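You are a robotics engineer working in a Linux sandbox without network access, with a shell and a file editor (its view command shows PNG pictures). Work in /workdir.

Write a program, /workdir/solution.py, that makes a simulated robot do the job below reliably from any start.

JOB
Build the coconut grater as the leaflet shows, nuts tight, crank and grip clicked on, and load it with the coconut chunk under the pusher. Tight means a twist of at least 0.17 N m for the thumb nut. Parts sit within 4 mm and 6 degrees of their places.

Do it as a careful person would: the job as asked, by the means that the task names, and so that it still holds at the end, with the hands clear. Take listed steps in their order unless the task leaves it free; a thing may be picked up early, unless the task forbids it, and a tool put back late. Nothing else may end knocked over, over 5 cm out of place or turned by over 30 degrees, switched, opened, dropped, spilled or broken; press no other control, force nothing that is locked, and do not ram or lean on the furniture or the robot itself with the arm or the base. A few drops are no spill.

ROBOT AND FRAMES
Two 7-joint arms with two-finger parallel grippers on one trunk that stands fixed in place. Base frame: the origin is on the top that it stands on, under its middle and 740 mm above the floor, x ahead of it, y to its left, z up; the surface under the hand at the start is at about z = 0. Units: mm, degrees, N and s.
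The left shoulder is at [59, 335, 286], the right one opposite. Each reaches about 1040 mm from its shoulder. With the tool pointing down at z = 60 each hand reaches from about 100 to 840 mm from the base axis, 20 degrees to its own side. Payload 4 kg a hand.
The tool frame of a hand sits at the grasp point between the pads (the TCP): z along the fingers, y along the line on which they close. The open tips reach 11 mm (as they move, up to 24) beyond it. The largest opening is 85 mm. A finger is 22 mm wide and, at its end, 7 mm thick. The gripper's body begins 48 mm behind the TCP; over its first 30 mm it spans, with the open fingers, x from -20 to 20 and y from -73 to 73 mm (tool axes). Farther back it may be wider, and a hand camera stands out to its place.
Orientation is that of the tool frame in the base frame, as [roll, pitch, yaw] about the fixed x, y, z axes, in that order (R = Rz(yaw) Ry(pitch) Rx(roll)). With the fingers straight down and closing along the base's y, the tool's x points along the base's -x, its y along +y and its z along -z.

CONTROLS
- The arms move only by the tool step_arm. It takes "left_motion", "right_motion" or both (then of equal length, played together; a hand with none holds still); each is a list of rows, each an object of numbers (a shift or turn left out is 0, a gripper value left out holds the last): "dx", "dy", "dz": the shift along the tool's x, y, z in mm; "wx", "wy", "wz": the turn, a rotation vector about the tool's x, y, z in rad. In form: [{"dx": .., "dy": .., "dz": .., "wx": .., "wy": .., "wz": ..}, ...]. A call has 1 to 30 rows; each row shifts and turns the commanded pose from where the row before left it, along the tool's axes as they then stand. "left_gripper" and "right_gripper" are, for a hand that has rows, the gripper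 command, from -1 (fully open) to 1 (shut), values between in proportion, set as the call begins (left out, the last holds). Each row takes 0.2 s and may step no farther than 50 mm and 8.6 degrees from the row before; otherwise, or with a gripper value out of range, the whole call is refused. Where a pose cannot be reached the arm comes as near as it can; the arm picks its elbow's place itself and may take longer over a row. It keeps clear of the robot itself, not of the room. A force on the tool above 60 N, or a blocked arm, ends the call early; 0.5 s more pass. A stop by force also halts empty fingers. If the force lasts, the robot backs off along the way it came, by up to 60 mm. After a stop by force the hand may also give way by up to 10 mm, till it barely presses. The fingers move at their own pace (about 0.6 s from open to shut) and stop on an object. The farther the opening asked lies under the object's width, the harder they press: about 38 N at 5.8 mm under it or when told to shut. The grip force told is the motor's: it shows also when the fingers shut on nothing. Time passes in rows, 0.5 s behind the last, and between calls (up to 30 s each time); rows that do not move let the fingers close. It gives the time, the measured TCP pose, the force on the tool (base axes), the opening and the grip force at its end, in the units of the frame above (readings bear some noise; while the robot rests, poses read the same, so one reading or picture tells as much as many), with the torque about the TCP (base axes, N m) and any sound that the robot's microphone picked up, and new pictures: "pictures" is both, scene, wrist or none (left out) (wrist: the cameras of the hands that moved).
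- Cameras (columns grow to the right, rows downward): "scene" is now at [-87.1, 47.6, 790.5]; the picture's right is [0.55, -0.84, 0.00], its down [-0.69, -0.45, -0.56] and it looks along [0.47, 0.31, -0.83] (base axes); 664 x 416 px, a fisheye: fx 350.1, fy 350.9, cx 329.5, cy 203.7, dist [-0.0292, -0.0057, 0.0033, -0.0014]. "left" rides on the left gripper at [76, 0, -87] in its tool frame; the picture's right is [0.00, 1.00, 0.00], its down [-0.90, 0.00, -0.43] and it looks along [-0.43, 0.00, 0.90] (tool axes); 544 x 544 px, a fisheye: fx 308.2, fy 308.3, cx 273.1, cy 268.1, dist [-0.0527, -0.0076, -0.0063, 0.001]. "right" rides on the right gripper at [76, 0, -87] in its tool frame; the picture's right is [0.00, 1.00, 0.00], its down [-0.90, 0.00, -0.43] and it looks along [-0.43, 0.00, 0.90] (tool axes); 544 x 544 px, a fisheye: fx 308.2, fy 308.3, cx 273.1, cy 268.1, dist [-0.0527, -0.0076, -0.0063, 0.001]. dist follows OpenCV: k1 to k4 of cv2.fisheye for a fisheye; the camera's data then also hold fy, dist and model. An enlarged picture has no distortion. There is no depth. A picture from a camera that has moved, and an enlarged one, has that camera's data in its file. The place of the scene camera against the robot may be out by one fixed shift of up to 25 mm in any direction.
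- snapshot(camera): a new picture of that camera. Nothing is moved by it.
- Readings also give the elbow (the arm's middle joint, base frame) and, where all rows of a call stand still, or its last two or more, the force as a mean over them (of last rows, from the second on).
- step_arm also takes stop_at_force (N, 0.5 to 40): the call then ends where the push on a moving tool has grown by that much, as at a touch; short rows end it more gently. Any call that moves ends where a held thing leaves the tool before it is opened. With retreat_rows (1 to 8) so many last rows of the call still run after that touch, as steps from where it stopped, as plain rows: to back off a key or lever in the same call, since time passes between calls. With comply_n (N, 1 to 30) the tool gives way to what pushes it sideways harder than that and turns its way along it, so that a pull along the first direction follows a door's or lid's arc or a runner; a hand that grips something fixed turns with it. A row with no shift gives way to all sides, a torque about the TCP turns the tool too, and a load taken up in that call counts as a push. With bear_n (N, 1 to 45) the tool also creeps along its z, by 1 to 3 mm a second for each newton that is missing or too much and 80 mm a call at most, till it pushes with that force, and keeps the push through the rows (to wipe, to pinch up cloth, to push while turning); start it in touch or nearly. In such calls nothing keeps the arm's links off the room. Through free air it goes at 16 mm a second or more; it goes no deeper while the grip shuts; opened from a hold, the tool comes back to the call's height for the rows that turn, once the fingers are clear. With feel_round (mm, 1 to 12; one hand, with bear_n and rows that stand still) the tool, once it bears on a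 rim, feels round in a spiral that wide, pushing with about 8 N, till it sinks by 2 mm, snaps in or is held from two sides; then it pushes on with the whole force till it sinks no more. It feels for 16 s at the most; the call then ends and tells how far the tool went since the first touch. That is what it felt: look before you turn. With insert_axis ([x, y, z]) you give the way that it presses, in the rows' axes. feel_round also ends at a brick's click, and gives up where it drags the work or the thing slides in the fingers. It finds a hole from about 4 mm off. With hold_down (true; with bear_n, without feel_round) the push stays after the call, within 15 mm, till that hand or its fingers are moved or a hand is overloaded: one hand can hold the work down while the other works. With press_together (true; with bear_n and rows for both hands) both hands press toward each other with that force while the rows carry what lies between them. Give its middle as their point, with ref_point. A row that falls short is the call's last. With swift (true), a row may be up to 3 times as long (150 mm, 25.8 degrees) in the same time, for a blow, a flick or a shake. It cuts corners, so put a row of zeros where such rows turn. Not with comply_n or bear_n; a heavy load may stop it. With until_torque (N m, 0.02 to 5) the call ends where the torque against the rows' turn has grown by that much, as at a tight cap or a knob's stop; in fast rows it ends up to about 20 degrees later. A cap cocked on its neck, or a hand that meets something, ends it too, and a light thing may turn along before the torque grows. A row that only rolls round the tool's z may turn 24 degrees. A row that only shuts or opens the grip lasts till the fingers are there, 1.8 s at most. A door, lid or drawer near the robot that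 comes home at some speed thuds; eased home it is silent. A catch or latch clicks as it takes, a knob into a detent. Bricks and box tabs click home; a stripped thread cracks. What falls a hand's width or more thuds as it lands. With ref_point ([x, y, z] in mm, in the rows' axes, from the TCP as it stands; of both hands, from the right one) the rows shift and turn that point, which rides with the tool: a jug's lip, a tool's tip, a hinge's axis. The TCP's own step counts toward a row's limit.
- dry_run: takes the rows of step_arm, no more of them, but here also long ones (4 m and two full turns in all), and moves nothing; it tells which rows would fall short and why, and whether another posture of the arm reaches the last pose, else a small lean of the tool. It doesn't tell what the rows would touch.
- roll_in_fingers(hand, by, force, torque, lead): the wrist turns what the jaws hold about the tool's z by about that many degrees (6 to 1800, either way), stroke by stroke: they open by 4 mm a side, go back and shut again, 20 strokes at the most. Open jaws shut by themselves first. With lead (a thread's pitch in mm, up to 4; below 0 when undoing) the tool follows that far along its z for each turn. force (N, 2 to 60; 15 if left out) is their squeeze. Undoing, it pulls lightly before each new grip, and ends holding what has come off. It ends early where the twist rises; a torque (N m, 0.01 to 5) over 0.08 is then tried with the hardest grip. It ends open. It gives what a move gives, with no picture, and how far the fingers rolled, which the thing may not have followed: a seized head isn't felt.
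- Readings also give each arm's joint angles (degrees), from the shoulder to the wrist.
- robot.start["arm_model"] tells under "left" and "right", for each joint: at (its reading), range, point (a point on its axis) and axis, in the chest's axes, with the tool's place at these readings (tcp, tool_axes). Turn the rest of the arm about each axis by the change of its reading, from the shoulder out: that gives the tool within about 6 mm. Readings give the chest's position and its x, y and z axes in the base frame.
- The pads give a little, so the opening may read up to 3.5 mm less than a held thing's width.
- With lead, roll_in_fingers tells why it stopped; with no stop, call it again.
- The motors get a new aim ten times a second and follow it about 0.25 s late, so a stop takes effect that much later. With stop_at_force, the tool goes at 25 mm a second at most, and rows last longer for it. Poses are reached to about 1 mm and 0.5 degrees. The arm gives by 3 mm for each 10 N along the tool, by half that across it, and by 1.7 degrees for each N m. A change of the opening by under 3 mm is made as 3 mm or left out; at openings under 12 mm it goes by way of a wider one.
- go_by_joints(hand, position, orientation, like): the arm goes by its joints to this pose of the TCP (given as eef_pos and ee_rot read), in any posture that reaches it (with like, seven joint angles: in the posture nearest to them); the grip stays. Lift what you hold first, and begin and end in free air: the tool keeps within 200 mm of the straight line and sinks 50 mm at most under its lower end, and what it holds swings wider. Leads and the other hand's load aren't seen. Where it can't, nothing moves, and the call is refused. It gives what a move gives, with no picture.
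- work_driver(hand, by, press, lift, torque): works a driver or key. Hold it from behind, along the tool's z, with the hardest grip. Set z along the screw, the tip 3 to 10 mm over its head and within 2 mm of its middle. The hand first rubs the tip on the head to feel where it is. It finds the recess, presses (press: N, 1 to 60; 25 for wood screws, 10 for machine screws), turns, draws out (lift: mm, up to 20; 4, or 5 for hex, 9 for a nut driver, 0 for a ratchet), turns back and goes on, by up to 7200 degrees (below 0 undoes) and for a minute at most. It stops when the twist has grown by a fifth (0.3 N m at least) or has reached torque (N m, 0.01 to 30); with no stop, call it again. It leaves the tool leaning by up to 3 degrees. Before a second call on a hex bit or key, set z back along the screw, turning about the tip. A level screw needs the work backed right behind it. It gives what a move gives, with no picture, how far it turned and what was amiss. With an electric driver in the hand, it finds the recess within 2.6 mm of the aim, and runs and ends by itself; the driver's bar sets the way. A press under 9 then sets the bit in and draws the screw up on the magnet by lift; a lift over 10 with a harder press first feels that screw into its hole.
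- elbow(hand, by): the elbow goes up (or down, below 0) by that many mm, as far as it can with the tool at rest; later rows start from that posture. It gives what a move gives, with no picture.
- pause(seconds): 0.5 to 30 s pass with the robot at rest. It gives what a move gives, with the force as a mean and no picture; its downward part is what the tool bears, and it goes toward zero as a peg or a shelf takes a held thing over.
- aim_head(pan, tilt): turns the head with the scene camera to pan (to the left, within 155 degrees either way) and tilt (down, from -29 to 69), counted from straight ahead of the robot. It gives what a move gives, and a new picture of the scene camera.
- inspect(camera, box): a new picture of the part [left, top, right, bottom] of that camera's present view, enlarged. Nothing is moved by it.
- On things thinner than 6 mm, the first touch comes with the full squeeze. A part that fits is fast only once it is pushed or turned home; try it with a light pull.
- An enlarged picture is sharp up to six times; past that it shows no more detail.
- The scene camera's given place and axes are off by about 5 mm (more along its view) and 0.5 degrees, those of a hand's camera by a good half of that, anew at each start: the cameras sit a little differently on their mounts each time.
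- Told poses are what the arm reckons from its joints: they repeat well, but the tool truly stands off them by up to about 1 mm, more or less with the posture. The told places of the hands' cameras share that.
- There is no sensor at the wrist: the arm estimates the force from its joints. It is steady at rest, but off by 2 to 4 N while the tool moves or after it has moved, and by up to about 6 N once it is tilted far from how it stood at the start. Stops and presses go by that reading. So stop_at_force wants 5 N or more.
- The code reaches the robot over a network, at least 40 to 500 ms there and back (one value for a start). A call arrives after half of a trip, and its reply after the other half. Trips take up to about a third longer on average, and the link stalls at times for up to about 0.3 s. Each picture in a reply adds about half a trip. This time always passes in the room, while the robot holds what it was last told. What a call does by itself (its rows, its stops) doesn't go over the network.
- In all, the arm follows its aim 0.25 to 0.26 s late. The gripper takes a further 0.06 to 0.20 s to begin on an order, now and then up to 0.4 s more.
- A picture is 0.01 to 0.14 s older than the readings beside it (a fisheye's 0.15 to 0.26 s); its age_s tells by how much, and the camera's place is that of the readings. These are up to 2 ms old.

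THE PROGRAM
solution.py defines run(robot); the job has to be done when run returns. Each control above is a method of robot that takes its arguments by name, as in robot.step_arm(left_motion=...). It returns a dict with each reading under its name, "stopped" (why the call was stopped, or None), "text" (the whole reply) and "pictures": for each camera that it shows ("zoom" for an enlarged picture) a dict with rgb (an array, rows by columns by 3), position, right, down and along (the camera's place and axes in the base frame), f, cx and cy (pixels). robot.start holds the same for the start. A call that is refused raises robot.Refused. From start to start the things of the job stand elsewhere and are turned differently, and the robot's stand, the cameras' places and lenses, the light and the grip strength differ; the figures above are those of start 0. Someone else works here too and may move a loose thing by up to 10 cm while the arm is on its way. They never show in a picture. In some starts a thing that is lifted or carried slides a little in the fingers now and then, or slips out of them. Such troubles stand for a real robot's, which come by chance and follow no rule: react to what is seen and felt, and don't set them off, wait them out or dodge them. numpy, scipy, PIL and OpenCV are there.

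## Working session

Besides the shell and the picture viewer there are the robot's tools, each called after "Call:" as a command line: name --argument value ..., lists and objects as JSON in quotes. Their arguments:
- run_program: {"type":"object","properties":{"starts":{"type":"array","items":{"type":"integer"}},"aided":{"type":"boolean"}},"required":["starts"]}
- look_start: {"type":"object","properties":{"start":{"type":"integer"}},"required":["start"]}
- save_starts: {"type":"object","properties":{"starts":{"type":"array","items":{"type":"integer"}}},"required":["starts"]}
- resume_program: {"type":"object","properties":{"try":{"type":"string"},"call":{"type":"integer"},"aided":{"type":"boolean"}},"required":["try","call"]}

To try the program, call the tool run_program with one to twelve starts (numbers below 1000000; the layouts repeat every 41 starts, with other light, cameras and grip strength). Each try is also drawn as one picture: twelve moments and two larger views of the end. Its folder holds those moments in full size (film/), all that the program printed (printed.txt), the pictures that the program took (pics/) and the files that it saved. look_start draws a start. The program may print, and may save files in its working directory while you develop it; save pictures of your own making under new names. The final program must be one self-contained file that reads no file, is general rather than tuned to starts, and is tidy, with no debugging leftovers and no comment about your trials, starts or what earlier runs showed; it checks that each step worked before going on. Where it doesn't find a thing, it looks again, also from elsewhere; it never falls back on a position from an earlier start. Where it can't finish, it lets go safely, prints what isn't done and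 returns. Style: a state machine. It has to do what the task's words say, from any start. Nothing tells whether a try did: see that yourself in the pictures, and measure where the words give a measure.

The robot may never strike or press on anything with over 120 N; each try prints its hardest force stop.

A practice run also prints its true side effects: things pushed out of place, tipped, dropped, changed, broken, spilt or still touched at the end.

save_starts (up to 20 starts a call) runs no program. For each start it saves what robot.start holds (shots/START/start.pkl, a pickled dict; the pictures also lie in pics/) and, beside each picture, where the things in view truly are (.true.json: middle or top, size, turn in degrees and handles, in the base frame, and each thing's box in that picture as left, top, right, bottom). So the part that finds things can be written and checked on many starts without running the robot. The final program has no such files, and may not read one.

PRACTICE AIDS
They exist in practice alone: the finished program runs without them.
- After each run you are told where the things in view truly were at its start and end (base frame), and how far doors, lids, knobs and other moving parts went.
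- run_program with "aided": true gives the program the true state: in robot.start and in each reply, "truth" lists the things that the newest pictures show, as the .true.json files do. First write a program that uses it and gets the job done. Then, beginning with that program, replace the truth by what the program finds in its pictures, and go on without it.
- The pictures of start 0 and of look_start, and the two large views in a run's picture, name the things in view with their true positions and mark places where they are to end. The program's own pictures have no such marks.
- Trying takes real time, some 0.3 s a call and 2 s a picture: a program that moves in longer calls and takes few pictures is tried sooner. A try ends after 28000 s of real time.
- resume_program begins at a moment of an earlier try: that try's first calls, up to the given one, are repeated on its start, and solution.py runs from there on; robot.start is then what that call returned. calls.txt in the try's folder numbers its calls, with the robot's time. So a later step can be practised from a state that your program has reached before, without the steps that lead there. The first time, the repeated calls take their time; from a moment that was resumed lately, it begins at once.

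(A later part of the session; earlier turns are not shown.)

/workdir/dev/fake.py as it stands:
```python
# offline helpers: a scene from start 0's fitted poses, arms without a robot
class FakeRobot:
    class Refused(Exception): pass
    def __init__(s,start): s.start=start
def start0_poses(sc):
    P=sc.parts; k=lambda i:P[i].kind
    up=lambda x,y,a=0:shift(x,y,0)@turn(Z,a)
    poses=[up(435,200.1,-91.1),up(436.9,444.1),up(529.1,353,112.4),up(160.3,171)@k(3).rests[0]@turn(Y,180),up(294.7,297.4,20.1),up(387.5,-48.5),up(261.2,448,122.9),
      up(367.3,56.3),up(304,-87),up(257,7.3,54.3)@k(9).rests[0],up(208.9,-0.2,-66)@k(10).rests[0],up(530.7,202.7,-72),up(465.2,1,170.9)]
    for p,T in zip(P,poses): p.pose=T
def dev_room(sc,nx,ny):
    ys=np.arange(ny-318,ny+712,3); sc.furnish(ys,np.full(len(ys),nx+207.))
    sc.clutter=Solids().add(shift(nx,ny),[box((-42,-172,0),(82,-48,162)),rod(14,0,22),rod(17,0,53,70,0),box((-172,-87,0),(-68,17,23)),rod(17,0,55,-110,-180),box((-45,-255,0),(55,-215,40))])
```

```bash
cd /workdir; cat src/h_scene.py src/j_body.py
```

```text
# ----------------------------------------------------------------------------
# What is known about the table: the furniture, the parts and their places.
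# ----------------------------------------------------------------------------

STAND = Solids().add(np.eye(4), [
    rod(52, 0, 25), rod(30, 0, 400), rod(30, 400, 800), box((-20, -30, 0), (70, 30, 110)),
    *(rod(61, 0, 340, 60, y) for y in (330, -330))])


@dataclass(eq=False)
class Part:
    """A part, with its seat on its host and the way (in the host's frame) and length of its travel there.

    play: how far it may sit off its seat, along and about its own axes, and slack: how far at the most.
    turns: the turns about its seat in which it may be brought, if not just those in which it looks the same.
    peg: if it goes onto a peg of its host, the radius of a ball that holds this peg.
    """
    kind: Kind
    host: 'Part' = None
    seat: np.ndarray = None
    travel: float = 0.0
    way: np.ndarray = field(default_factory=lambda: -Z)
    fastening: str = 'rests'
    turns: list = None
    swings: bool = False
    peg: float = 0.0
    play: tuple = (1.2, 1.2, 1.0, 1.2, 1.2, 2.0)
    slack: float = 3.5

    pose: np.ndarray = None
    held: np.ndarray = None
    lost: bool = True
    doubtful: bool = False
    checked: bool = False
    fitted: bool = False
    moves: int = 0
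    misses: int = 0
    failures: list = field(default_factory=list)
    rivals: list = field(default_factory=list)

    @property
    def known(self):
        return not self.lost and (self.host is None or not self.fitted or self.host.known)

    @property
    def target(self):
        return self.host.pose @ self.seat

    @property
    def ideal(self):
        return self.pose if self.host is None else self.host.ideal @ self.seat

    @property
    def inward(self):
        return self.host.pose[:3, :3] @ self.way

    @property
    def peg_middle(self):
        """In the host's frame."""
        return self.seat[:3, 3] - self.way * self.travel / 2

    @property
    def swung(self):
        """By how many degrees the part stands turned about its seat."""
        return heading((inverse(self.ideal) @ self.pose)[:3, 0])

    @property
    def lineage(self):
        """The parts that carry this one, from the base up, and itself."""
        return [self] if self.host is None else self.host.lineage + [self]

    @property
    def middle(self):
        return apply(self.pose, self.kind.shape.middle)

    def corners(self, T=None):
        return apply(self.pose if T is None else T, self.kind.shape.corners)

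    def swing_range(self):
        """The poses to which the part may have swung since it was last seen."""
        if not self.swings:
            return [self.pose]
        angles = np.sign(self.swung or 1) * np.arange(max(abs(self.swung), 24), -36, -12)
        return [self.target @ turn(Z, angle) for angle in angles]

    def extent(self):
        return np.concatenate([self.corners(T) for T in self.swing_range()])


def leaflet():
    """The parts in the order of the leaflet's steps."""
    kinds = make_kinds()
    base = Part(kinds['base'], fitted=True, play=(2, 2, 0.5, 0, 0, 1))
    bowl = Part(kinds['bowl'], base, shift(-33, 0, 16), 5)
    post = Part(kinds['post'], base, shift(40, 0, 16), 30, play=(0.6, 0.6, 0.4, 0.6, 0.6, 1.2))
    pin = Part(kinds['pin'], base, shift(40, -21.5, 32) @ turn(X, 90), 51, Y, play=(0.8, 0.8, 1.5, 1, 1, 6))
    cradle = Part(kinds['cradle'], post, shift(0, 0, 85), 16, peg=22, play=(1.2, 1.2, 0.6, 1.5, 1.5, 3.5))
    drum = Part(kinds['drum'], cradle, shift(-34, 0, 49.3) @ turn(Y, 90), 25, play=(0.6, 0.6, 1.5, 0.8, 0.8, 0))
    hood = Part(kinds['hood'], cradle, shift(0, 0, 49.5), 25, play=(0.8, 0.8, 0.6, 0.7, 0.7, 1))
    nuts = [Part(kinds['nut'], cradle, shift(0, y, 57.5), 12.5, fastening='screws', turns=about_z(2), peg=10)
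            for y in (-56, 56)]
    crank = Part(kinds['crank'], drum, shift(0, 0, 78.5), 14, fastening='clicks', swings=True, peg=22,
                 turns=[turn(Z, angle) for angle in range(-120, 121, 30)], play=(0.7, 0.7, 1, 1, 1, 1.5))
    grip = Part(kinds['grip'], crank, shift(69, 0, 9.2), 22.5, fastening='clicks', peg=22)
    chunk = Part(kinds['chunk'], hood, shift(0, 0, 24.5), 54, fastening='drops', play=(3.5, 3.5, 1.2, 5, 5, 6), slack=10)
    pusher = Part(kinds['pusher'], hood, shift(0, 0, 48.2), 30, fastening='drops', play=(1.2, 1.2, 1.5, 2, 2, 3), slack=5)
    return [base, bowl, post, pin, cradle, drum, hood, *nuts, crank, grip, chunk, pusher]


class Scene:
    def __init__(self):
        self.parts = leaflet()
        self.furniture = Solids()
        self.clutter = Solids().add(np.eye(4), [box((0, -900, 0), (700, 900, 170))])
        self.area = self.heights = None
        self.lookouts, self.decoys = [], []

    @property
    def base(self):
        return self.parts[0]

    @property
    def hood(self):
        return self.parts[-1].host

    @property
    def grip(self):
        return self.parts[-3]

    @property
    def due(self):
        return next((part for part in self.parts if not part.fitted), None)

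    def furnish(self, ys, fronts):
        """Sets up the walls beside the table's edges, the leaflets that lean at its back, and the robot's stand."""
        left, right = ys[-1] + 8, ys[0] + 5
        self.furniture = Solids().add(np.eye(4), [
            box((-900, left, -100), (1100, left + 200, 1600)), box((-900, right - 200, -100), (1100, right, 1600)),
            box((fronts.max() + 190, -900, -100), (1200, 900, 1600))]) + STAND
        for span in np.array_split(np.arange(len(ys)), min(len(ys), 6)):
            self.furniture.add(shift(fronts[span].min() + 3) @ turn(Y, 26.6),
                               [box((0, ys[span[0]] - 15, -20), (120, ys[span[-1]] + 15, 300))])
        x, y = GRID[..., 0], GRID[..., 1]
        self.area = (y > right + 20) & (y < left - 16) & (x < np.interp(y, ys, fronts) - 8) & (x > -20)
        depths = 30 + (np.median(fronts) - 30) * np.array([0.25, 0.75])
        self.lookouts = [np.array([x, y, 20]) for k, y in enumerate(np.linspace(left - 155, right + 150, 4))
                         for x in np.roll(depths, k)]

    def sort_clutter(self):
        """Takes the parts that have been found off the map of heights; the rest of it is clutter."""
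        cells = GRID[::3, ::3].reshape(-1, 1, 3) + np.array([8, 30, 55])[:, None] * Z
        near = self.solids(lambda part: part.known).clearance(cells, np.zeros(3)) < 22
        self.heights[near.reshape(self.heights.shape)] = 0
        self.clutter = Solids().add(np.eye(4), boxes_round(self.heights))
        for decoy in self.decoys:
            self.clutter.add(decoy.pose, decoy.kind.solids)

    def solids(self, chosen):
        solids = Solids()
        for part in self.parts:
            if part.pose is not None and part.held is None and chosen(part):
                solids.add(part.pose, part.kind.solids)
        return solids

    def around(self, but=None):
        """All that stands round the grater."""
        return self.furniture + self.clutter + self.solids(lambda p: not p.fitted and p is not but)

    def built(self, but=None):
        return self.solids(lambda p: p.fitted and but not in p.lineage)

    def workspace(self):
        """The room that the grater will take, with that for sliding in the pin, the crank and its grip."""
        return Solids().add(self.base.pose, [box((-95, -60, 0), (95, 60, 60)), box((-5, -150, 0), (85, 70, 280)),
                                             box((85, -45, 0), (230, 45, 280))])

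    def group(self, part):
        """The part and all that is fitted on it."""
        return [p for p in self.parts if p is part or (p.fitted and part in p.lineage)]

    def appearance(self, part):
        """The part's kind, in the shape that it has with all that is fitted on it."""
        group = self.group(part)
        if len(group) == 1:
            return part.kind
        pieces = [piece.placed(inverse(part.pose) @ p.pose) for p in group for piece in p.kind.shape.pieces]
        return replace(part.kind, shape=Shape(pieces))

    def move(self, part, T):
        if part.pose is not None:
            for p in self.group(part)[1:]:
                p.pose = T @ inverse(part.pose) @ p.pose
        part.pose = T

    def ahead(self, part):
        """A copy of the scene as it will be when that part is due."""
        scene = copy.copy(self)
        scene.parts = [copy.copy(p) for p in self.parts]
        for k, p in enumerate(scene.parts[1:], 1):
            p.host = scene.parts[self.parts.index(p.host)]
            if k < self.parts.index(part) and not p.fitted:
                p.pose, p.fitted, p.held = p.target, True, None
        return scene

    def screened(self, view, *shown):
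        """The view, knowing that parts near the ones shown may hide them."""
        near = [p for p in self.parts if p.known and p not in shown and np.linalg.norm(p.middle - shown[0].middle) < 260]
        twin = copy.copy(view)
        twin.screens = np.concatenate([view.screens] + [apply(p.pose, p.kind.shape.triangles) for p in near])
        return twin


# ----------------------------------------------------------------------------
# The two arms moving about, and looking for the parts.
# ----------------------------------------------------------------------------

class Body:
    def __init__(self, robot, scene):
        self.link, self.scene = Link(robot), scene
        self.arms = [Arm(self.link, side) for side in ('left', 'right')]

    def other(self, arm):
        return self.arms[arm is self.arms[0]]

    def travel(self, arm, joints):
        """Takes the arm to a posture, if there is a way; after a refusal in other legs, and farther from the other arm."""
        other = self.other(arm)
        for attempt in range(3):
            if np.abs(arm.joints - joints).max() < 0.01:
                return True
            solids = self.scene.around() + self.scene.built() + arm_solids(other, other.joints, margin=35 * attempt)
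            way = route(arm, arm.joints, joints, solids)
            if way is None and self.edge_away(arm, solids):
                way = route(arm, arm.joints, joints, solids)
            if way is None:
                return False
            if all(arm.go(posture, attempt) for posture in way):
                return True
            if other.resting and np.array_equal(arm.balked, joints) and joints is not arm.rest:
                arm.shunned.append(arm.tool_at(joints))
                return False
        return False

    def edge_away(self, arm, solids):
        """Moves a hemmed-in hand a short straight way to where it has more room; tells whether it did."""
        ways = [Z, -arm.tool[:3, 2]] + [unit(level(a) + rise * Z) for a in range(0, 360, 45) for rise in (0, 1)]
        ends = np.array([moved(arm.tool, 70 * way) for way in ways])
        here = room_toward(arm, arm.tool[None], solids)[0]
        room = np.where(room_toward(arm, ends, solids) > min(here, 5) - 1, room_toward(arm, ends, solids, 0.8), -np.inf)
        if not room.max() > here + 5:
            return False
        arm.feel(ends[room.argmax()], 15)
        return True

    def park(self, arm):
        return arm.resting or self.travel(arm, arm.rest)

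    def park_both(self):
        return all([self.park(arm) for arm in self.arms + self.arms[:1]][1:])

    def reach(self, arm, joints):
        """Parks the other arm and takes this one to a posture, by way of its own rest if need be."""
        if arm.shuns(arm.tool_at(joints)) or not (self.park(self.other(arm)) or self.park_both()):
            return False
        if self.travel(arm, joints):
            return True
        return not (arm.resting or arm.shuns(arm.tool_at(joints))) and self.park(arm) and self.travel(arm, joints)

    def see(self, target, distance, slants):
        """Brings a hand's camera to where it sees a point from about one of the slants; gives that arm."""
        solids, choices = self.scene.around() + self.scene.built(), []
        for arm in self.arms:
            other = self.other(arm)
            tools, prices = vantages(arm, target, distance, slants)
            prices = prices + crowding(room_for(np.stack([tools, tools], 1), arm.spheres(), solids) - 5, 20)
            found = postures(arm, tools[:, None], prices, solids + arm_solids(other, other.rest), 200)
            totals = found.price + effort(arm.joints[None], found.first)[0] + (0 if other.resting else 1)
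            choices += [(totals[k], arm, found.first[k]) for k in np.argsort(totals)[:3]]
        return next((arm for _, arm, joints in sorted(choices, key=lambda c: c[0]) if self.reach(arm, joints)), None)


class Scout:
    """Finds the parts on the table."""

    FAIR, SURE = 0.66, 0.92

    def __init__(self, body, scene):
        self.body, self.scene = body, scene
        self.sightings = []

    def overview(self, arm):
        other = self.body.other(arm)
        return Overview(arm.look_wide(), (STAND + arm_solids(other, other.joints)).hulls())

    def look_over(self, target, distance, slant, all_rests=False):
        """Looks for the missing parts round a point, enlarging each thing that is not yet known."""
        scene = self.scene
        arm = self.body.see(target, distance, [slant])
        if arm is None:
            return None
        overview, tried = self.overview(arm), []
        kinds = dict.fromkeys(scene.appearance(part) for part in scene.parts if part.lost)
        wanted = [(kind, rest) for kind in kinds for rest in kind.rests[:None if all_rests else kind.usual]]
        for _ in range(20):
            known = [part.corners() for part in scene.parts if part.known] + \
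                    [apply(s.pose, s.kind.shape.corners) for s in self.sightings if s.merit > self.SURE]
            blob = next((b for b in overview.blobs(scene.area, known) if np.linalg.norm(b.mean(0) - target) < 0.57 * distance
                         and all(np.linalg.norm(b.mean(0) - middle) > 6 for middle in tried)), None)
            if blob is None:
                break
            tried.append(blob.mean(0))
            self.examine(arm, blob, wanted)
        return overview

    def look_over_plate(self, slant):
        """Looks whether a missing part has fallen on the base's plate."""
        scene = self.scene
        arm = self.body.see(scene.base.middle, 340, [slant])
        if arm is None:
            return
        view = arm.look(scene.base.corners())
        known = [apply(part.pose, piece.vertices) for part in scene.parts[1:] if part.known
                 for piece in part.kind.shape.pieces if len(piece.vertices)]
        wanted = [(part.kind, rest) for part in scene.parts if part.lost for rest in part.kind.rests]
        for blob in plate_blobs(view, scene.base.pose, known):
            self.examine(arm, blob, wanted)

    def examine(self, arm, blob, wanted):
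        view = arm.look(np.concatenate([blob + 14 * level(angle) for angle in range(0, 360, 90)]))
        sighting = recognise(view, blob, wanted)
        if sighting and sighting.merit > self.FAIR:
            self.sightings.append(sighting)

    def assign(self):
        """Takes the best sightings for the missing parts; tells whether there was any."""
        scene, found = self.scene, False
        for sighting in sorted(self.sightings, key=lambda s: -s.merit):
            part = next((p for p in scene.parts if p.lost and p.kind.label == sighting.kind.label), None)
            if part is None:
                continue
            taken = [p for p in scene.parts if p.known] + [decoy for decoy in scene.decoys if decoy.kind is part.kind]
            if not any(sighting.clashes(other) for other in taken):
                self.sightings.remove(sighting)
                part.doubtful = bool(sighting.merit < self.SURE or sighting.rivals or part.kind.twin or part is scene.base)
                scene.move(part, sighting.pose)
                part.rivals, part.lost, part.checked, found = sighting.rivals, False, False, True
        if found:
            scene.sort_clutter()
        return found

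    def study(self, part):
        """Looks closely, and aslant, whether a part is what it was taken for and which way round it lies."""
        kind, poses = self.scene.appearance(part), [part.pose, *part.rivals]
        slants = [apply(turn(level(a), 38 if part.rivals else 25), Z) for a in range(0, 360, 90)]
        if kind.twin:
            slants = unit(kind.twin[1]) @ part.pose[:3, :3].T
        merit = votes = 0.0

        def refined(T):
            found, score = locate([view], kind.shape, T, on_table(kind, T, 3.5, 5))
            return Sighting(kind, found if score > 0.6 * kind.par else T, merit_of(view, kind, found, score))

        for _ in range(3 if kind.twin else 2):
            arm = self.body.see(part.middle, 250 + 0.8 * kind.shape.radius, slants)
            if arm is None:
                return True
            view = arm.look(np.concatenate([apply(T, kind.shape.corners) for T in poses]))
            view = self.scene.screened(view, *self.scene.group(part))
            pair = [max(map(refined, poses), key=lambda sighting: sighting.merit)]
            if kind.twin:
                pair.append(refined(pair[0].pose @ kind.twin[0]))
            votes += preference(view, kind, pair[0].pose, pair[1].pose) if kind.twin else 100
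            merit, poses = max(merit, *(sighting.merit for sighting in pair)), [pair[0].pose]
            if merit > 0.85 and abs(votes) > 20:
                break
            slants = [s for s in slants if angle_between(s, view.eye - part.middle) > 30] or slants
        self.scene.move(part, pair[0 if votes > 0 else 1].pose)
        return merit > 0.75
```

```bash
cd /workdir; cat src/i_choice.py
```

```text
# ----------------------------------------------------------------------------
# Choosing which hand takes a part how, and whether it is set down on the way.
# ----------------------------------------------------------------------------

LOOK = shift(0, 0, -105)
HOVER = shift(-20, 0, -65)
LEAD_IN = 9.0
STROKE = 30.0
PAD_CORNERS = Shape(pads(24)).corners
CHUTE_GRASPS = grasps((0, 0, 62), -Z, Y, 41.5, 14, (-30, -45, -15), spare=20, best_tilt=-30)
CRANK_PIN_GRASPS = grasps((0, 0, 16.5), -Y, X, 7.5, 8.5, (15, 30, 45), spare=20, best_tilt=30, side_cost=1.5)

CRAMPED = 12.0
SET_DOWN_PRICE = 6.0
FAILURE_PRICE = 4.0


@dataclass
class Plan:
    """A hand, its grasp, which of the part's like sides it is used on, and the postures at the path's ends.

    spot: the pose in which the part is to be set down. helper: the plan for the other hand to steady the grater.
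    """
    arm: Arm
    grasp: Grasp
    turned: np.ndarray
    first: np.ndarray
    last: np.ndarray
    price: float
    spot: np.ndarray = None
    helper: 'Plan' = None


@dataclass
class Ways:
    """Paths of the tool, each for one place of the part, one of its like sides and one of the grasps."""
    grasps: list
    paths: np.ndarray
    place: np.ndarray
    turned: np.ndarray
    grasp: np.ndarray
    prices: np.ndarray = None

    def priced(self, part, carrying, around, built, spare=(0, -6)):
        """Prices the paths by the room that they leave the hand, and its load between the keys carrying.

        spare: the least room that the hand and the load must keep from the things around.
        """
        self.prices = np.full(len(self.paths), np.inf)
        for k in np.unique(self.grasp):
            grasp, live = self.grasps[k], np.flatnonzero(self.grasp == k)
            hand, load = hand_spheres(grasp.opening), cover(part.kind.solids, inverse(grasp.tool))
            live = live[above_table(self.paths[live], np.concatenate([hand, hand_spheres(grasp.width)])) > 0.3]
            self.prices[live] = grasp.cost / 2
            for spheres, keys, solids, least, wanted in ((hand, slice(None), around, spare[0], 20),
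                                                         (hand, slice(None), built, 0, 5),
                                                         (load, carrying, around, spare[1], 10)):
                live = live[np.isfinite(self.prices[live])]
                if len(live):
                    room = room_for(self.paths[live, keys], spheres, solids)
                    self.prices[live] += 2 * crowding(room - least, wanted - least)
        return self


class Options:
    """The postures in which an arm can follow ways."""

    def __init__(self, arm, ways, solids, helper=None):
        found = postures(arm, ways.paths, ways.prices, solids, 5000)
        self.arm, self.ways, self.helper = arm, ways, helper
        self.path, self.first, self.last, self.price = found.path, found.first, found.last, found.price
        self.place, self.grasp = ways.place[self.path], ways.grasp[self.path]

    def cheapest(self, places=1):
        """The least price for each place and grasp."""
        table = np.full((places, len(self.ways.grasps)), np.inf)
        np.minimum.at(table, (self.place, self.grasp), self.price)
        return table

    def plans(self, onward=0.0, spots=None):
        """The best few plans from where the arm is, at most two for a path."""
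        totals = self.price + onward + effort(self.arm.joints[None], self.first)[0]
        chosen = []
        for k in np.argsort(totals)[:200]:
            if np.isfinite(totals[k]) and len(chosen) < 8 and (self.path[chosen] == self.path[k]).sum() < 2:
                chosen.append(k)
        return [Plan(self.arm, self.ways.grasps[self.grasp[k]], self.ways.turned[self.path[k]], self.first[k], self.last[k],
                     totals[k], None if spots is None else spots[self.place[k]], self.helper) for k in chosen]


def lifted(tool):
    return moved(tool, max(70, 210 - tool[2, 3]) * Z)


def drawn_out(part, tool):
    """Where the tool goes once it has the part: up, or back out of the seat if the part is stuck on its way in."""
    off = part.pose[:3, 3] - part.target[:3, 3] if part.host is not None and part.host.fitted else 1000 * Z
    if np.linalg.norm(np.cross(off, part.way if part.host is None else part.inward)) < 6 and np.linalg.norm(off) < part.travel:
        return moved(tool, -part.inward * (part.travel + LEAD_IN))
    return lifted(tool)


def table_ways(scene, part, grasps, places=None):
    """Paths that take the part from where it lies, or from other places; backward, they put it there."""
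    turns = np.array(part.kind.symmetries)
    tools = (part.pose[None] if places is None else places)[:, None, None] @ turns[:, None] @ np.array([g.tool for g in grasps])
    place, side, grasp = np.nonzero((tools[..., 2, 2] < -0.25) & (np.abs(tools[..., 2, 1]) < 0.45))
    paths = [(T @ LOOK, T, drawn_out(part, T) if places is None else lifted(T)) for T in tools[place, side, grasp]]
    ways = Ways(grasps, np.reshape(paths, (-1, 3, 4, 4)), place, turns[side], grasp)
    return ways.priced(part, slice(1, 3), scene.around(part), scene.built(part))


def fit_path(part, home):
    """The tool's poses for a fitting: hovering, about to enter, letting go, drawn back."""
    before = moved(home, -part.inward * (part.travel + LEAD_IN))
    if part.fastening == 'drops':
        mouth = apply(part.host.pose, part.host.kind.shape.high * Z)[2]
        home = moved(home, max(mouth + 3 - apply(home, PAD_CORNERS)[:, 2].min(), 0) * Z)
    return before @ HOVER, before, home, home @ LOOK


def fit_ways(scene, part, grasps, beside):
    turns = np.array(part.turns or part.kind.symmetries)
    homes = part.target @ turns[:, None] @ np.array([g.tool for g in grasps])
    side, grasp = np.nonzero((homes[..., 2, 2] < 0.1) & [g.fitting for g in grasps])
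    paths = np.reshape([fit_path(part, home) for home in homes[side, grasp]], (-1, 4, 4, 4))
    ways = Ways(grasps, paths, np.zeros(len(paths), int), turns[side], grasp)
    ways.priced(part, slice(0, 3), scene.around(part) + beside, scene.built(part), (4, 4))
    if part.fastening == 'screws':
        ways.paths = np.concatenate([paths, paths[:, 2:3] @ turn(Z, STROKE), paths[:, 2:3] @ turn(Z, -STROKE)], 1)
    return ways


def steady_plans(scene, part, arm):
    """Ways to hold the grater by its chute, leaning away from the crank."""
    hood = scene.hood
    paths = np.array([(hood.ideal @ g.tool @ LOOK, hood.ideal @ g.tool) for g in CHUTE_GRASPS])
    count = len(paths)
    ways = Ways(CHUTE_GRASPS, paths, np.zeros(count, int), np.tile(np.eye(4), (count, 1, 1)), np.arange(count))
    ways.priced(hood, slice(0, 2), scene.around(part), Solids())
    return Options(arm, ways, scene.around(part) + scene.built(part)).plans()


def handle_arc(grip):
    """How far the crank's handle is from where it hangs, at steps on its way there."""
    crank = grip.host
    places = [(crank.pose @ turn(Z, -angle) @ grip.seat)[:3, 3] for angle in np.linspace(0, crank.swung, 7)]
    return np.array(places) - places[-1]


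def swing_ways(scene, beside):
    """Paths that take the crank by its handle and lead it round, the hand not turning, till it hangs."""
    grip, crank = scene.grip, scene.grip.host
    grasps = [g for g in grip.kind.grasps if g.fitting] if grip.fitted else CRANK_PIN_GRASPS
    turns = np.array(grip.kind.symmetries)
    tools = grip.ideal @ turns[:, None] @ np.array([g.tool for g in grasps])
    side, grasp = np.nonzero(tools[..., 2, 2] < 0.1)
    arcs = [[moved(T, offset) for offset in handle_arc(grip)] for T in tools[side, grasp]]
    paths = np.array([(arc[0] @ LOOK, *arc[::2], arc[-1] @ LOOK) for arc in arcs])
    ways = Ways(grasps, paths, np.zeros(len(paths), int), turns[side], grasp)
    built = scene.built(crank).add(crank.pose, crank.kind.solids[:1])
    return ways.priced(grip, slice(1, 5), scene.around() + beside, built, (4, 0))


def free_places(scene, part):
    """Poses in which the part could lie on free patches of the table."""
    cells = GRID[::6, ::6][(scene.area & (GRID[..., 0] > 60))[::6, ::6]]
    solids = scene.around(part) + scene.workspace() + Solids(balls=[np.append(scene.due.middle, 90)] * (part is not scene.due))
    room = solids.clearance(cells[:, None] + np.array([10, 60, 150])[:, None] * Z, np.zeros(3), 200) - part.kind.shape.radius
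    merit = np.where(room > 10, np.minimum(room, 85) - 0.06 * np.linalg.norm(cells - (340, 0, 0), axis=1), -np.inf)
    places = []
    for _ in range(3):
        if np.isfinite(merit.max()):
            cell = cells[merit.argmax()]
            merit[np.linalg.norm(cells - cell, axis=1) < 160] = -np.inf
            for rest in part.kind.rests:
                period = 360 / len(part.kind.symmetries) if abs(rest[2, 2]) > 0.99 else 360
                places += [pose(cell) @ turn(Z, yaw) @ rest for yaw in np.arange(0, period, 45)]
    return np.reshape(places, (-1, 4, 4))


class Planner:
    """Finds the ways to handle one part."""

    def __init__(self, scene, part, arms):
        self.scene, self.part, self.arms = scene, part, arms
        self.due = part is scene.due
        self.later = scene.ahead(part)

    def other(self, arm):
        return self.arms[arm is self.arms[0]]

    def options(self, arm, ways):
        other = self.other(arm)
        return Options(arm, ways, self.scene.around(self.part) + self.scene.built(self.part) + arm_solids(other, other.rest))

    def at_grater(self, scene, arm, make_ways, steadied):
        """The options for work on the grater, on ways made to pass the other hand, which steadies it if that is asked."""
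        part, other = scene.parts[self.scene.parts.index(self.part)], self.other(arm)
        helpers = steady_plans(scene, part, other)[::2] if steadied else [None]
        tried = []
        for helper in helpers or [None]:
            beside = arm_solids(other, other.rest, *((helper.first, helper.last) if helper else ()))
            ways = make_ways(beside)
            ways.prices += helper.price / 2 if helper else 0.0 if helpers else np.inf
            tried.append(Options(arm, ways, scene.around(part) + scene.built(part) + beside, helper))
            if tried[-1].cheapest().min() < CRAMPED / 2:
                break
        return min(tried, key=lambda options: options.cheapest().min())

    def fittings(self, arm, grasps):
        """The options for fitting the part when it is due."""
        part = self.later.parts[self.scene.parts.index(self.part)]
        return self.at_grater(self.later, arm, partial(fit_ways, self.later, part, grasps), part.fastening == 'clicks')

    def swing_plans(self):
        """Ways to lead the crank round, the best first."""
        plans = [plan for arm in self.arms for plan in self.at_grater(self.scene, arm, partial(swing_ways, self.scene), True).plans()]
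        return sorted(plans, key=lambda plan: plan.price + plan.arm.resting)

    def penalties(self, arm):
        """For each grasp, a price for the times that it has failed with this arm."""
        return np.array([FAILURE_PRICE * sum(side == arm.side and g is grasp for side, g in self.part.failures)
                         for grasp in self.part.kind.grasps])

    def stops(self):
        """Poses to set the part down in, the price of going on from each, and the prices of each arm and grasp there."""
        grasps, places = self.part.kind.grasps, free_places(self.scene, self.part)
        ways = table_ways(self.scene, self.part, grasps, places)
        there = np.array([self.options(arm, ways).cheapest(len(places)) for arm in self.arms])
        fitting = np.array([self.fittings(arm, grasps).cheapest() + self.penalties(arm) for arm in self.arms])
        fitting = fitting if self.due else np.minimum(fitting, 40)
        onward = SET_DOWN_PRICE + (there + fitting).min((0, 2))
        again = (there + onward[:, None]).min(1, keepdims=True, initial=np.inf)
        return places, SET_DOWN_PRICE + (there + np.minimum(fitting, again)).min((0, 2)), there

    def fetchings(self):
        ways = table_ways(self.scene, self.part, self.part.kind.grasps)
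        return [self.options(arm, ways) for arm in self.arms]

    def fetch_price(self):
        return min(options.cheapest().min() for options in self.fetchings())

    def fetch_plans(self):
        """Ways to fetch the part from which the job can go on, the best first."""
        fetchings, plans = self.fetchings(), []
        for fetch in fetchings:
            fetch.price += self.penalties(fetch.arm)[fetch.grasp] + (0.0 if self.other(fetch.arm).resting else 0.7)
            if self.part is self.scene.base:
                plans += fetch.plans()
            elif self.due and len(fetch.path):
                fitting, onward = self.fittings(fetch.arm, self.part.kind.grasps), np.full(len(fetch.path), np.inf)
                for k in np.intersect1d(fetch.grasp, fitting.grasp):
                    a, b = fetch.grasp == k, fitting.grasp == k
                    onward[a] = (effort(fetch.last[a], fitting.first[b]) + fitting.price[b]).min(1)
                plans += fetch.plans(onward)
        cramped = min((plan.price for plan in plans), default=np.inf) > CRAMPED
        if cramped and not self.part.fitted and any(len(fetch.path) for fetch in fetchings):
            _, onward, there = self.stops()
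            for fetch, prices in zip(fetchings, there):
                plans += fetch.plans((prices + onward[:, None]).min(0, initial=np.inf)[fetch.grasp])
        return sorted(plans, key=lambda plan: plan.price)

    def carry_plans(self, arm, grasp):
        """Ways to fit or set down the part that the arm holds, the best first."""
        plans = self.fittings(arm, [grasp]).plans() if self.due and grasp.fitting else []
        if not plans or plans[0].price > CRAMPED / 2 + SET_DOWN_PRICE:
            places, onward, _ = self.stops()
            for fall in (0, 7, 15):
                ways = table_ways(self.scene, self.part, [grasp], shift(0, 0, fall) @ places)
                ways.paths = ways.paths[:, ::-1]
                putting = self.options(arm, ways)
                plans += putting.plans(np.minimum(onward, 100)[putting.place], places)
                if plans:
                    break
        return sorted(plans, key=lambda plan: plan.price)


def building_price(scene, arms, base):
    """The price of the hardest sideways fitting with the base at that pose, were no loose part in the way."""
    scene = scene.ahead(scene.base)
    scene.move(scene.base, base)
    for part in scene.parts[1:]:
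        part.pose = None
    worst = 0.0
    for part in scene.parts[:0:-1]:
        if abs((part.host.ideal[:3, :3] @ part.way)[2]) < 0.5 and np.isfinite(worst):
            planner = Planner(scene, part, arms)
            worst = max(worst, min(planner.fittings(arm, part.kind.grasps).cheapest().min() for arm in arms))
    return worst


def better_base(scene, arms):
    """A pose close by for the base, if the grater can hardly be built where it stands."""
    base = scene.base
    best, least = None, building_price(scene, arms, base.pose) - SET_DOWN_PRICE
    if least < CRAMPED - SET_DOWN_PRICE:
        return None
    poses = np.array([moved(base.pose @ turn(Z, yaw), reach * level(way)) for yaw in (0, 12, -12, 24, -24)
                      for reach, way in [(0, 0)] + [(r, w) for r in (20, 40) for w in range(0, 360, 45)]])
    fixed = scene.furniture + scene.clutter
    sides = np.array([(40, -140, 40, 0), (200, 0, 80, 0), (230, 0, 200, 0)])
    room = sum(fixed.clearance(placed(point[None], poses), np.zeros(1), 90) for point in sides)
    paths = np.stack([np.tile(base.pose, (len(poses), 1, 1)), poses], 1)
    plate = cover(base.kind.solids[:1], np.eye(4))
    room -= np.where(room_for(paths, plate, fixed) > 2, 0, np.inf) + 25 * (room_for(paths, plate, scene.around()) < 2)
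    for T in poses[np.argsort(-room)[:8]]:
        price = building_price(scene, arms, T)
        if price < least:
            best, least = T, price
    return best


def in_the_way(scene, goal):
    """The loose parts that the base would run into on its way to that pose."""
    path, plate = np.array([[scene.base.pose, goal]]), cover(scene.base.kind.solids[:1], np.eye(4))
    return [part for part in scene.parts if not part.fitted and room_for(path, plate, scene.solids(lambda p: p is part))[0] < 2]


def cornered(scene, part, arms):
    """Tells whether the grater, as it grows, will shut in a part that is still easy to take."""
    later = scene.ahead(part)
    then = Planner(later, later.parts[scene.parts.index(part)], arms).fetch_price()
    part.checked = then < CRAMPED or part.moves >= 2
    return not part.checked and Planner(scene, part, arms).fetch_price() + SET_DOWN_PRICE < then


def blockers(scene, part, arms):
    """The loose parts that stand near a part or its seat: first those whose removal alone makes way."""
    def distance(other):
        return min(np.linalg.norm((other.middle - point)[:2]) for point in (part.middle, part.target[:3, 3] - 60 * part.inward))

    near = sorted((p for p in scene.parts if not p.fitted and p is not part and p.moves < 3 and distance(p) < 200), key=distance)
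    for other in near:
        trial = scene.ahead(part)
        trial.parts[scene.parts.index(other)].pose = None
        if Planner(trial, trial.due, arms).fetch_plans():
            yield other
    yield from (other for other in near if not other.moves)
```

```bash
cd /workdir; cat dev/hook.py; cat dev/states.py; cat dev/lg.sh; ls runs/048_start2 | head -30; head -c 1500 runs/048_start2/calls.txt
```

```text
# ================= dev hook =================
import pickle, base64, traceback, time as _time, zlib, io
from PIL import Image
np.set_printoptions(precision=1,suppress=True,linewidth=200)
DEV=dict(calls=0,pics=0,link=None,verbose=False,truth={},quiet=False)
LOG=open('log.txt','w',buffering=1)
def P(*a): print('[%d %.0fs]'%(DEV['calls'],DEV['link'].readings['time']),*a,file=LOG)
_print=print
def print(*a,**k):
    if k: return _print(*a,**k)
    _print('[%d]'%DEV['calls'],*a); P('!!',*a)
    import sys; e=sys.exc_info()[1]
    if e is not None and not isinstance(e,Mishap): _print(traceback.format_exc()[-700:]); DEV['bugs']=DEV.get('bugs',0)+1
def show(T):
    return '%s rpy%s'%(T[:3,3].round(1),Rotation.from_matrix(T[:3,:3]).as_euler('xyz',degrees=True).round(1))
def delta(A,B):
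    return 'd%s r%s'%((B[:3,3]-A[:3,3]).round(1),np.degrees(Rotation.from_matrix(B[:3,:3]@A[:3,:3].T).as_rotvec()).round(1))
_call=Link.call
def call(self,control,**a):
    t0=self.readings['time']; q0={h:np.array(self.readings[h+'_joint angles']) for h in('left','right')}
    try: r=_call(self,control,**a)
    except Exception as e:
        P('REFUSED',control,str(e)[:60],a.get('hand',''),q0.get(a.get('hand'),''),np.round(a.get('like',0)),np.round(a.get('position',0))); raise
    DEV['calls']+=1
    extra=[l[:90] for l in r['text'].split('\n') if not l.startswith(('time','left_','right_','chest','head','left joints','right joints','truth'))]
    if control=='go_by_joints':
        h=a['hand']; q=np.array(r[h+'_joint angles'])
        if DEV['verbose'] or r['stopped'] or abs(q-a['like']).max()>4 or 'heard' in r['text']: P('  go',h,'dq %.0f'%abs(q-q0[h]).max(),'off %.1f'%abs(q-a['like']).max(),q.round(),r[h+'_eef_pos'],extra)
    elif control=='step_arm':
        for h in('left','right'):
          if h+'_motion' in a:
            if DEV['state']=='INSERT':
                arm=DEV['job'].arm; e=(arm.tool-arm.aim)[:3,3]; w=DEV['job'].part.inward; P('  lag',(e-w*(e@w)).round(1),'%.1f'%(e@w),'%.1f deg'%gap(arm.tool,arm.aim)[1])
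            if extra or r['stopped'] or DEV['verbose'] or 'stop_at_force' in a or DEV['state'] in('CLICK','TURN_CRANK') or (DEV['state']=='GRASP' and r[h+'_grip_force']>3):
                P('  step',h,len(a[h+'_motion']),{k[-7:]:round(v,2) if isinstance(v,float) else v for k,v in a.items() if 'motion' not in k},r[h+'_eef_pos'],'F',r[h+'_wrist_force'],'w',r[h+'_grip_width'],r[h+'_grip_force'],extra or '')
    elif control not in('inspect','snapshot','aim_head'):
        h=a.get('hand','left')
        P('  ',control,'pos',r[h+'_eef_pos'],r[h+'_ee_rot'],'w',r[h+'_grip_width'],extra)
    return r
Link.call=call
def overlay(view,items):
    im=view.rgb.copy()
    for shape,T,col in items:
        p,_,s=shape.outline(apply(inverse(T),view.eye),700); w=apply(T,p); w=w[unhidden(w,view.eye,view.screens)]
        for u in view.project(w):
            if 0<=u[0]<im.shape[1]-1 and 0<=u[1]<im.shape[0]-1: im[int(round(u[1])),int(round(u[0]))]=col
    return im
_locate=locate
def near_truth(name,mid):
    ts=[t for t in DEV['link'].readings.get('truth',[]) if t['name'].endswith(name) and 'top' not in t['name'] and 'mill' not in t['name']]
    if not ts: return ''
    t=min(ts,key=lambda t:np.linalg.norm(t['centre']-mid)); return 'err%s y%s t%s'%((mid-t['centre']).round(1),t.get('yaw'),t.get('tilt'))
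def locate(views,shape,guess,spread,frame=None,**k):
    T,s=_locate(views,shape,guess,spread,frame,**k); DEV.setdefault('scores',[]).append((T,s))
    job=DEV.get('job'); name=next((p.kind.label for p in job.scene.parts if p.kind.shape.pieces is shape.pieces),'group').split()[-1]
    if not DEV['quiet']:
        DEV['pics']+=1
        P('  locate',name+('PEG' if shape.focus else ''),'%.2f'%s,delta(guess,T),near_truth(name,apply(T,(shape.low+shape.high)/2)),'#%d'%DEV['pics'])
        Image.fromarray(overlay(views[0],[(shape,T,(0,0,255))])).save('L%03d_%s.jpg'%(DEV['pics'],name),quality=85)
    return T,s
_recognise=recognise
def recognise(view,blob,wanted):
    DEV['quiet']=True; s=_recognise(view,blob,wanted); DEV['quiet']=False; DEV['pics']+=1
    name=s.kind.label.split()[-1] if s else 'none'
    P('  blob',blob.mean(0)[:2].round(),len(blob),name,'%.2f'%s.merit if s else '',near_truth(name,s.middle) if s else '','#%d'%DEV['pics'])
    Image.fromarray(overlay(view,[(s.kind.shape,s.pose,(0,0,255))] if s else [])).save('R%03d_%s.jpg'%(DEV['pics'],name),quality=80)
    return s
_swing=Job.sight_swing
def sight_swing(self,view,crank):
    DEV['quiet']=True; DEV['scores']=[]; r=_swing(self,view,crank); DEV['quiet']=False; DEV['pics']+=1
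    P('  swing',r,'%.1f'%crank.swung,' '.join('%.0f:%.0f'%(heading((inverse(crank.ideal)@T)[:3,0]),100*s) for T,s in DEV['scores']),near_truth('crank',crank.middle),'#%d'%DEV['pics'])
    Image.fromarray(overlay(view,[(crank.kind.shape,crank.pose,(0,0,255))])).save('L%03d_swing.jpg'%DEV['pics'],quality=85)
    return r
Job.sight_swing=sight_swing
_preference=preference
def preference(*a):
    v=_preference(*a); P('  preference %.0f'%v); return v
_merit_of=merit_of
def merit_of(*a):
    v=_merit_of(*a)
    if not DEV['quiet']: P('  merit %.2f'%v)
    return v
def fixed(job):
    d={('cls',k):v for k,v in globals().items() if isinstance(v,type)}
    d['link',]=job.link
    for a in job.arms: d['chain',a.side]=a.chain; d['lens',a.side]=a.lens
    for p in job.scene.parts:
        d['kind',p.kind.label]=p.kind
        for i,g in enumerate(p.kind.grasps): d['grasp',p.kind.label,i]=g
    for i,g in enumerate(CHUTE_GRASPS): d['chute',i]=g
    for i,g in enumerate(CRANK_PIN_GRASPS): d['crankpin',i]=g
    return d
def save_state(job,state):
    ids={id(v):k for k,v in fixed(job).items()}
    class Pk(pickle.Pickler):
        def persistent_id(s,o): return repr(ids[id(o)]) if id(o) in ids else None
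    b=io.BytesIO(); Pk(b,2).dump(dict(state=state.name,calls=DEV['calls'],job=vars(job),heard=job.link.heard,readings={k:v for k,v in job.link.readings.items() if k not in('pictures','text')}))
    open('state_%04d_%s.pkl'%(DEV['calls'],state.name),'wb').write(zlib.compress(b.getvalue()))
def load_state(job,data):
    objs={repr(k):v for k,v in fixed(job).items()}
    class Up(pickle.Unpickler):
        def persistent_load(s,k): return objs[k]
    d=Up(io.BytesIO(zlib.decompress(data))).load(); vars(job).update(d['job']); DEV['calls']=d['calls']; DEV['readings']=d.get('readings'); job.link.heard=d['heard']
    for p,q in zip(job.scene.parts,leaflet()):
        for k in('seat','travel','play','turns','peg','slack'): setattr(p,k,getattr(q,k))
    for a in job.arms: vars(a).setdefault('shunned',[]); vars(a).setdefault('balked',None)
    job.scene.furniture.entries=job.scene.furniture.entries[:3]+STAND.entries+job.scene.furniture.entries[-6:] if len(job.scene.furniture.entries)>3+len(STAND.entries)+6 else job.scene.furniture.entries
    return State[d['state']]
def wrap_states(cls):
    for st in State:
        n=st.name.lower()
        if hasattr(cls,n):
            def make(f,st):
                def g(self):
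                    DEV['state']=st.name
                    if st.name in('CHOOSE','GRASP','CARRY','ALIGN','INSERT','SCREW','CLICK','VERIFY','RECOVER','STEADY','SEARCH','FINISH','TURN_CRANK','RELEASE','GO_TO_CRANK'): save_state(self,st)
                    pl=self.plan
                    P(st.name,self.part.kind.label if self.part and st.name not in('CHOOSE','STUDY','SEARCH') else '',
                      '%s %.1f %s'%(pl.arm.side,pl.price,pl.arm.tool[:3,2].round(2).tolist()) if st.name in('GRASP','ALIGN','SET_DOWN') else '')
                    if DEV.get('stop') and DEV['stop'](self,st): return State.DONE
                    if DEV.get('bugs',0)>1 or self.mishaps>DEV.get('mishaps',9) or _time.process_time()>DEV.get('cpu',900) or self.link.readings['time']>DEV.get('simtime',2600):
                        print('DEV LIMIT'); return State.DONE
                    if st.name=='SEARCH':
                        DEV['searches']=DEV.get('searches',0)+1
                        if DEV['searches']>7: print('DEV LIMIT searches'); return State.DONE
                    return f(self)
                return g
            setattr(cls,n,make(getattr(cls,n),st))
class Resumed:
    def __init__(s,robot,first):
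        s.__dict__['r']=robot; s.__dict__['start']={**first,**robot.start,'pictures':first['pictures']}
    def __getattr__(s,n): return getattr(s.r,n)
def run(robot):
    cls=globals().get('DevJob',Job); wrap_states(cls)
    blob=globals().get('BLOB') and pickle.loads(zlib.decompress(base64.b64decode(BLOB)))
    if blob: robot=Resumed(robot,blob['first'])
    else:
        first=dict(robot.start); first['pictures']={k:{**v,'rgb':np.zeros_like(v['rgb'])} for k,v in first['pictures'].items()}; first.pop('truth',None)
        pickle.dump(first,open('first.pkl','wb'))
    job=cls(robot); DEV['job']=job; DEV['link']=job.link
    if blob: pickle.dump(blob['first'],open('first.pkl','wb'))
    t=_time.process_time()
    try:
        if blob:
            st=load_state(job,blob['state'])
            if hasattr(job,'resumed'): st=job.resumed(st) or st
            job.run(st)
        else: job.run()
    except Exception: print(traceback.format_exc()[-900:])
    P('end; cpu %.0f s'%(_time.process_time()-t)); save_state(job,State.DONE)
    if 'truth' in job.link.readings: audit(job)
def audit(job):
    ts=job.link.call('snapshot',camera='scene').get('truth',[]); sc=job.scene
    b=[t for t in ts if t['name'].endswith('base')]
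    if not b: return P('audit: no base')
    B=shift(*b[0]['centre'][:2],0)@turn(Z,b[0]['yaw']); sc.base.pose=B; out=[]
    for p in sc.parts[1:]:
        name=p.kind.label.split()[-1]; c=[t for t in ts if t['name'].endswith(name) and 'top' not in t['name'] and 'mill' not in t['name']]
        if not c or not p.fitted: out.append(name+' ?'); continue
        want=apply(p.ideal,p.kind.shape.middle); t=min(c,key=lambda t:np.linalg.norm(t['centre']-want))
        out.append('%s%s y%.0f t%s'%(name,((t['centre']-want)@B[:3,:3]).round().astype(int).tolist(),wrap(t['yaw']-b[0]['yaw']),t['tilt']))
    P('audit',' '.join(out).replace(', ',','))
exec(open('/workdir/dev/load.py').read()); exec(open('/workdir/dev/fake.py').read())
import zlib,io,re
_h=open('/workdir/dev/hook.py').read()
DEV={}
exec(_h[_h.index('def fixed(job)'):_h.index('def wrap_states')])
_jobs={}
def job_at(fn):
    d=os.path.dirname(fn)
    if d not in _jobs: _jobs[d]=Job(FakeRobot(pickle.load(open(d+'/first.pkl','rb'))))
    job=_jobs[d]; load_state(job,open(fn,'rb').read()); job.link.readings.update(DEV['readings']); return job
_maps={}
def zmap(d):
    if d not in _maps:
        cs=[int(l.split()[0]) for l in open(d+'/calls.txt') if 'inspect' in l and 'refused' not in l.lower()]
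        ps=sorted(glob.glob(d+'/pics/*_zoom.json'),key=lambda f:int(os.path.basename(f).split('_')[0]))
        _maps[d]=dict(zip(cs[len(cs)-len(ps):],ps))
    return _maps[d]
def zoom(d,call,arm):
    f=zmap(d)[call]; j=json.load(open(f)); j['rgb']=np.array(Image.open(f[:-4]+'png').convert('RGB'))
    v=View(j,arm.mount); v.screens=apply(v.told@inverse(arm.camera),arm.screens()); return v
def zooms(d,lo,hi): return [c for c in range(lo,hi+1) if c in zmap(d)]
def call_of(fn): return int(os.path.basename(fn).split('_')[1])
#!/bin/bash
# lg.sh run start from to
awk -v a=$3 -v b=$4 '{c=substr($1,2)+0; if(c>=a&&c<=b) print}' /workdir/runs/$(printf %03d $1)_start$2/log.txt | sed -e 's/np.float64//g' -e 's/  */ /g' -e "s/stopped in row \([0-9]*\) ([a-z]* hand): /stop\1 /" -e 's/the force on the tool changed by as much as was asked.*/force/' | cut -c1-${5:-170}
L001_group.jpg
L002_group.jpg
L035_post.jpg
L036_post.jpg
L037_base.jpg
L038_cradle.jpg
L039_cradle.jpg
L040_hood.jpg
L041_hood.jpg
L042_bowl.jpg
L043_bowl.jpg
L044_bowl.jpg
L045_bowl.jpg
L046_base.jpg
L047_base.jpg
L048_base.jpg
L049_bowl.jpg
L050_post.jpg
L051_post.jpg
L052_post.jpg
L053_post.jpg
L054_base.jpg
L055_base.jpg
L056_base.jpg
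L057_post.jpg
L058_pin.jpg
L059_pin.jpg
L060_pin.jpg
L061_pin.jpg
L062_pin.jpg
1 2.4 s go_by_joints
2 4.4 s go_by_joints
3 6.4 s go_by_joints
4 9.4 s go_by_joints
5 12.9 s go_by_joints
6 16.2 s go_by_joints
7 18.5 s go_by_joints
8 18.6 s inspect
9 18.7 s inspect
10 19.1 s inspect
11 19.2 s inspect
12 19.6 s snapshot
13 19.8 s snapshot
14 22.7 s go_by_joints
15 25.1 s go_by_joints
16 25.1 s snapshot
17 25.3 s inspect
18 43.2 s inspect
19 52.2 s inspect
20 57.7 s inspect
21 60.8 s inspect
22 63.5 s inspect
23 67.0 s go_by_joints
24 69.3 s go_by_joints
25 71.4 s go_by_joints
26 71.5 s snapshot
27 71.7 s inspect
28 78.5 s inspect
29 81.3 s inspect
30 86.0 s go_by_joints
31 86.1 s snapshot
32 86.3 s inspect
33 90.8 s inspect
34 94.7 s inspect
35 98.4 s inspect
36 101.4 s inspect
37 107.3 s go_by_joints
38 111.0 s go_by_joints
39 111.1 s snapshot
40 115.4 s go_by_joints
41 115.5 s snapshot
42 115.7 s inspect
43 124.7 s inspect
44 126.6 s inspect
45 130.0 s go_by_joints
46 130.1 s snapshot
47 130.3 s inspect
48 144.9 s inspect
49 153.3 s inspect
50 155.2 s inspect
51 159.2 s go_by_joints
52 161.2 s go_by_joints
53 164.0 s go_by_joints
54 164.1 s snapshot
55 164.3 s inspect
56 178.2 s inspect
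57 188.2 s inspect
58 191.8 s inspect
59 195.5 s inspect
60 199.4 s inspect
61 204.4 s go_by_joints
62 207.4 s go_by_joints
63 207.5 s snapshot
64 207.7 s inspect
65 225.1 s inspect
66 235.1 s inspect
67 239.6 s inspect
68 243.0 s inspect
69 247.6 s go_by_joints
70 249.8 s go_by_joints
71 249.9 s inspect
72 253.2 s go_by_joints
73 253.3 s inspect
74 257.8 s go_by_joints
75
```

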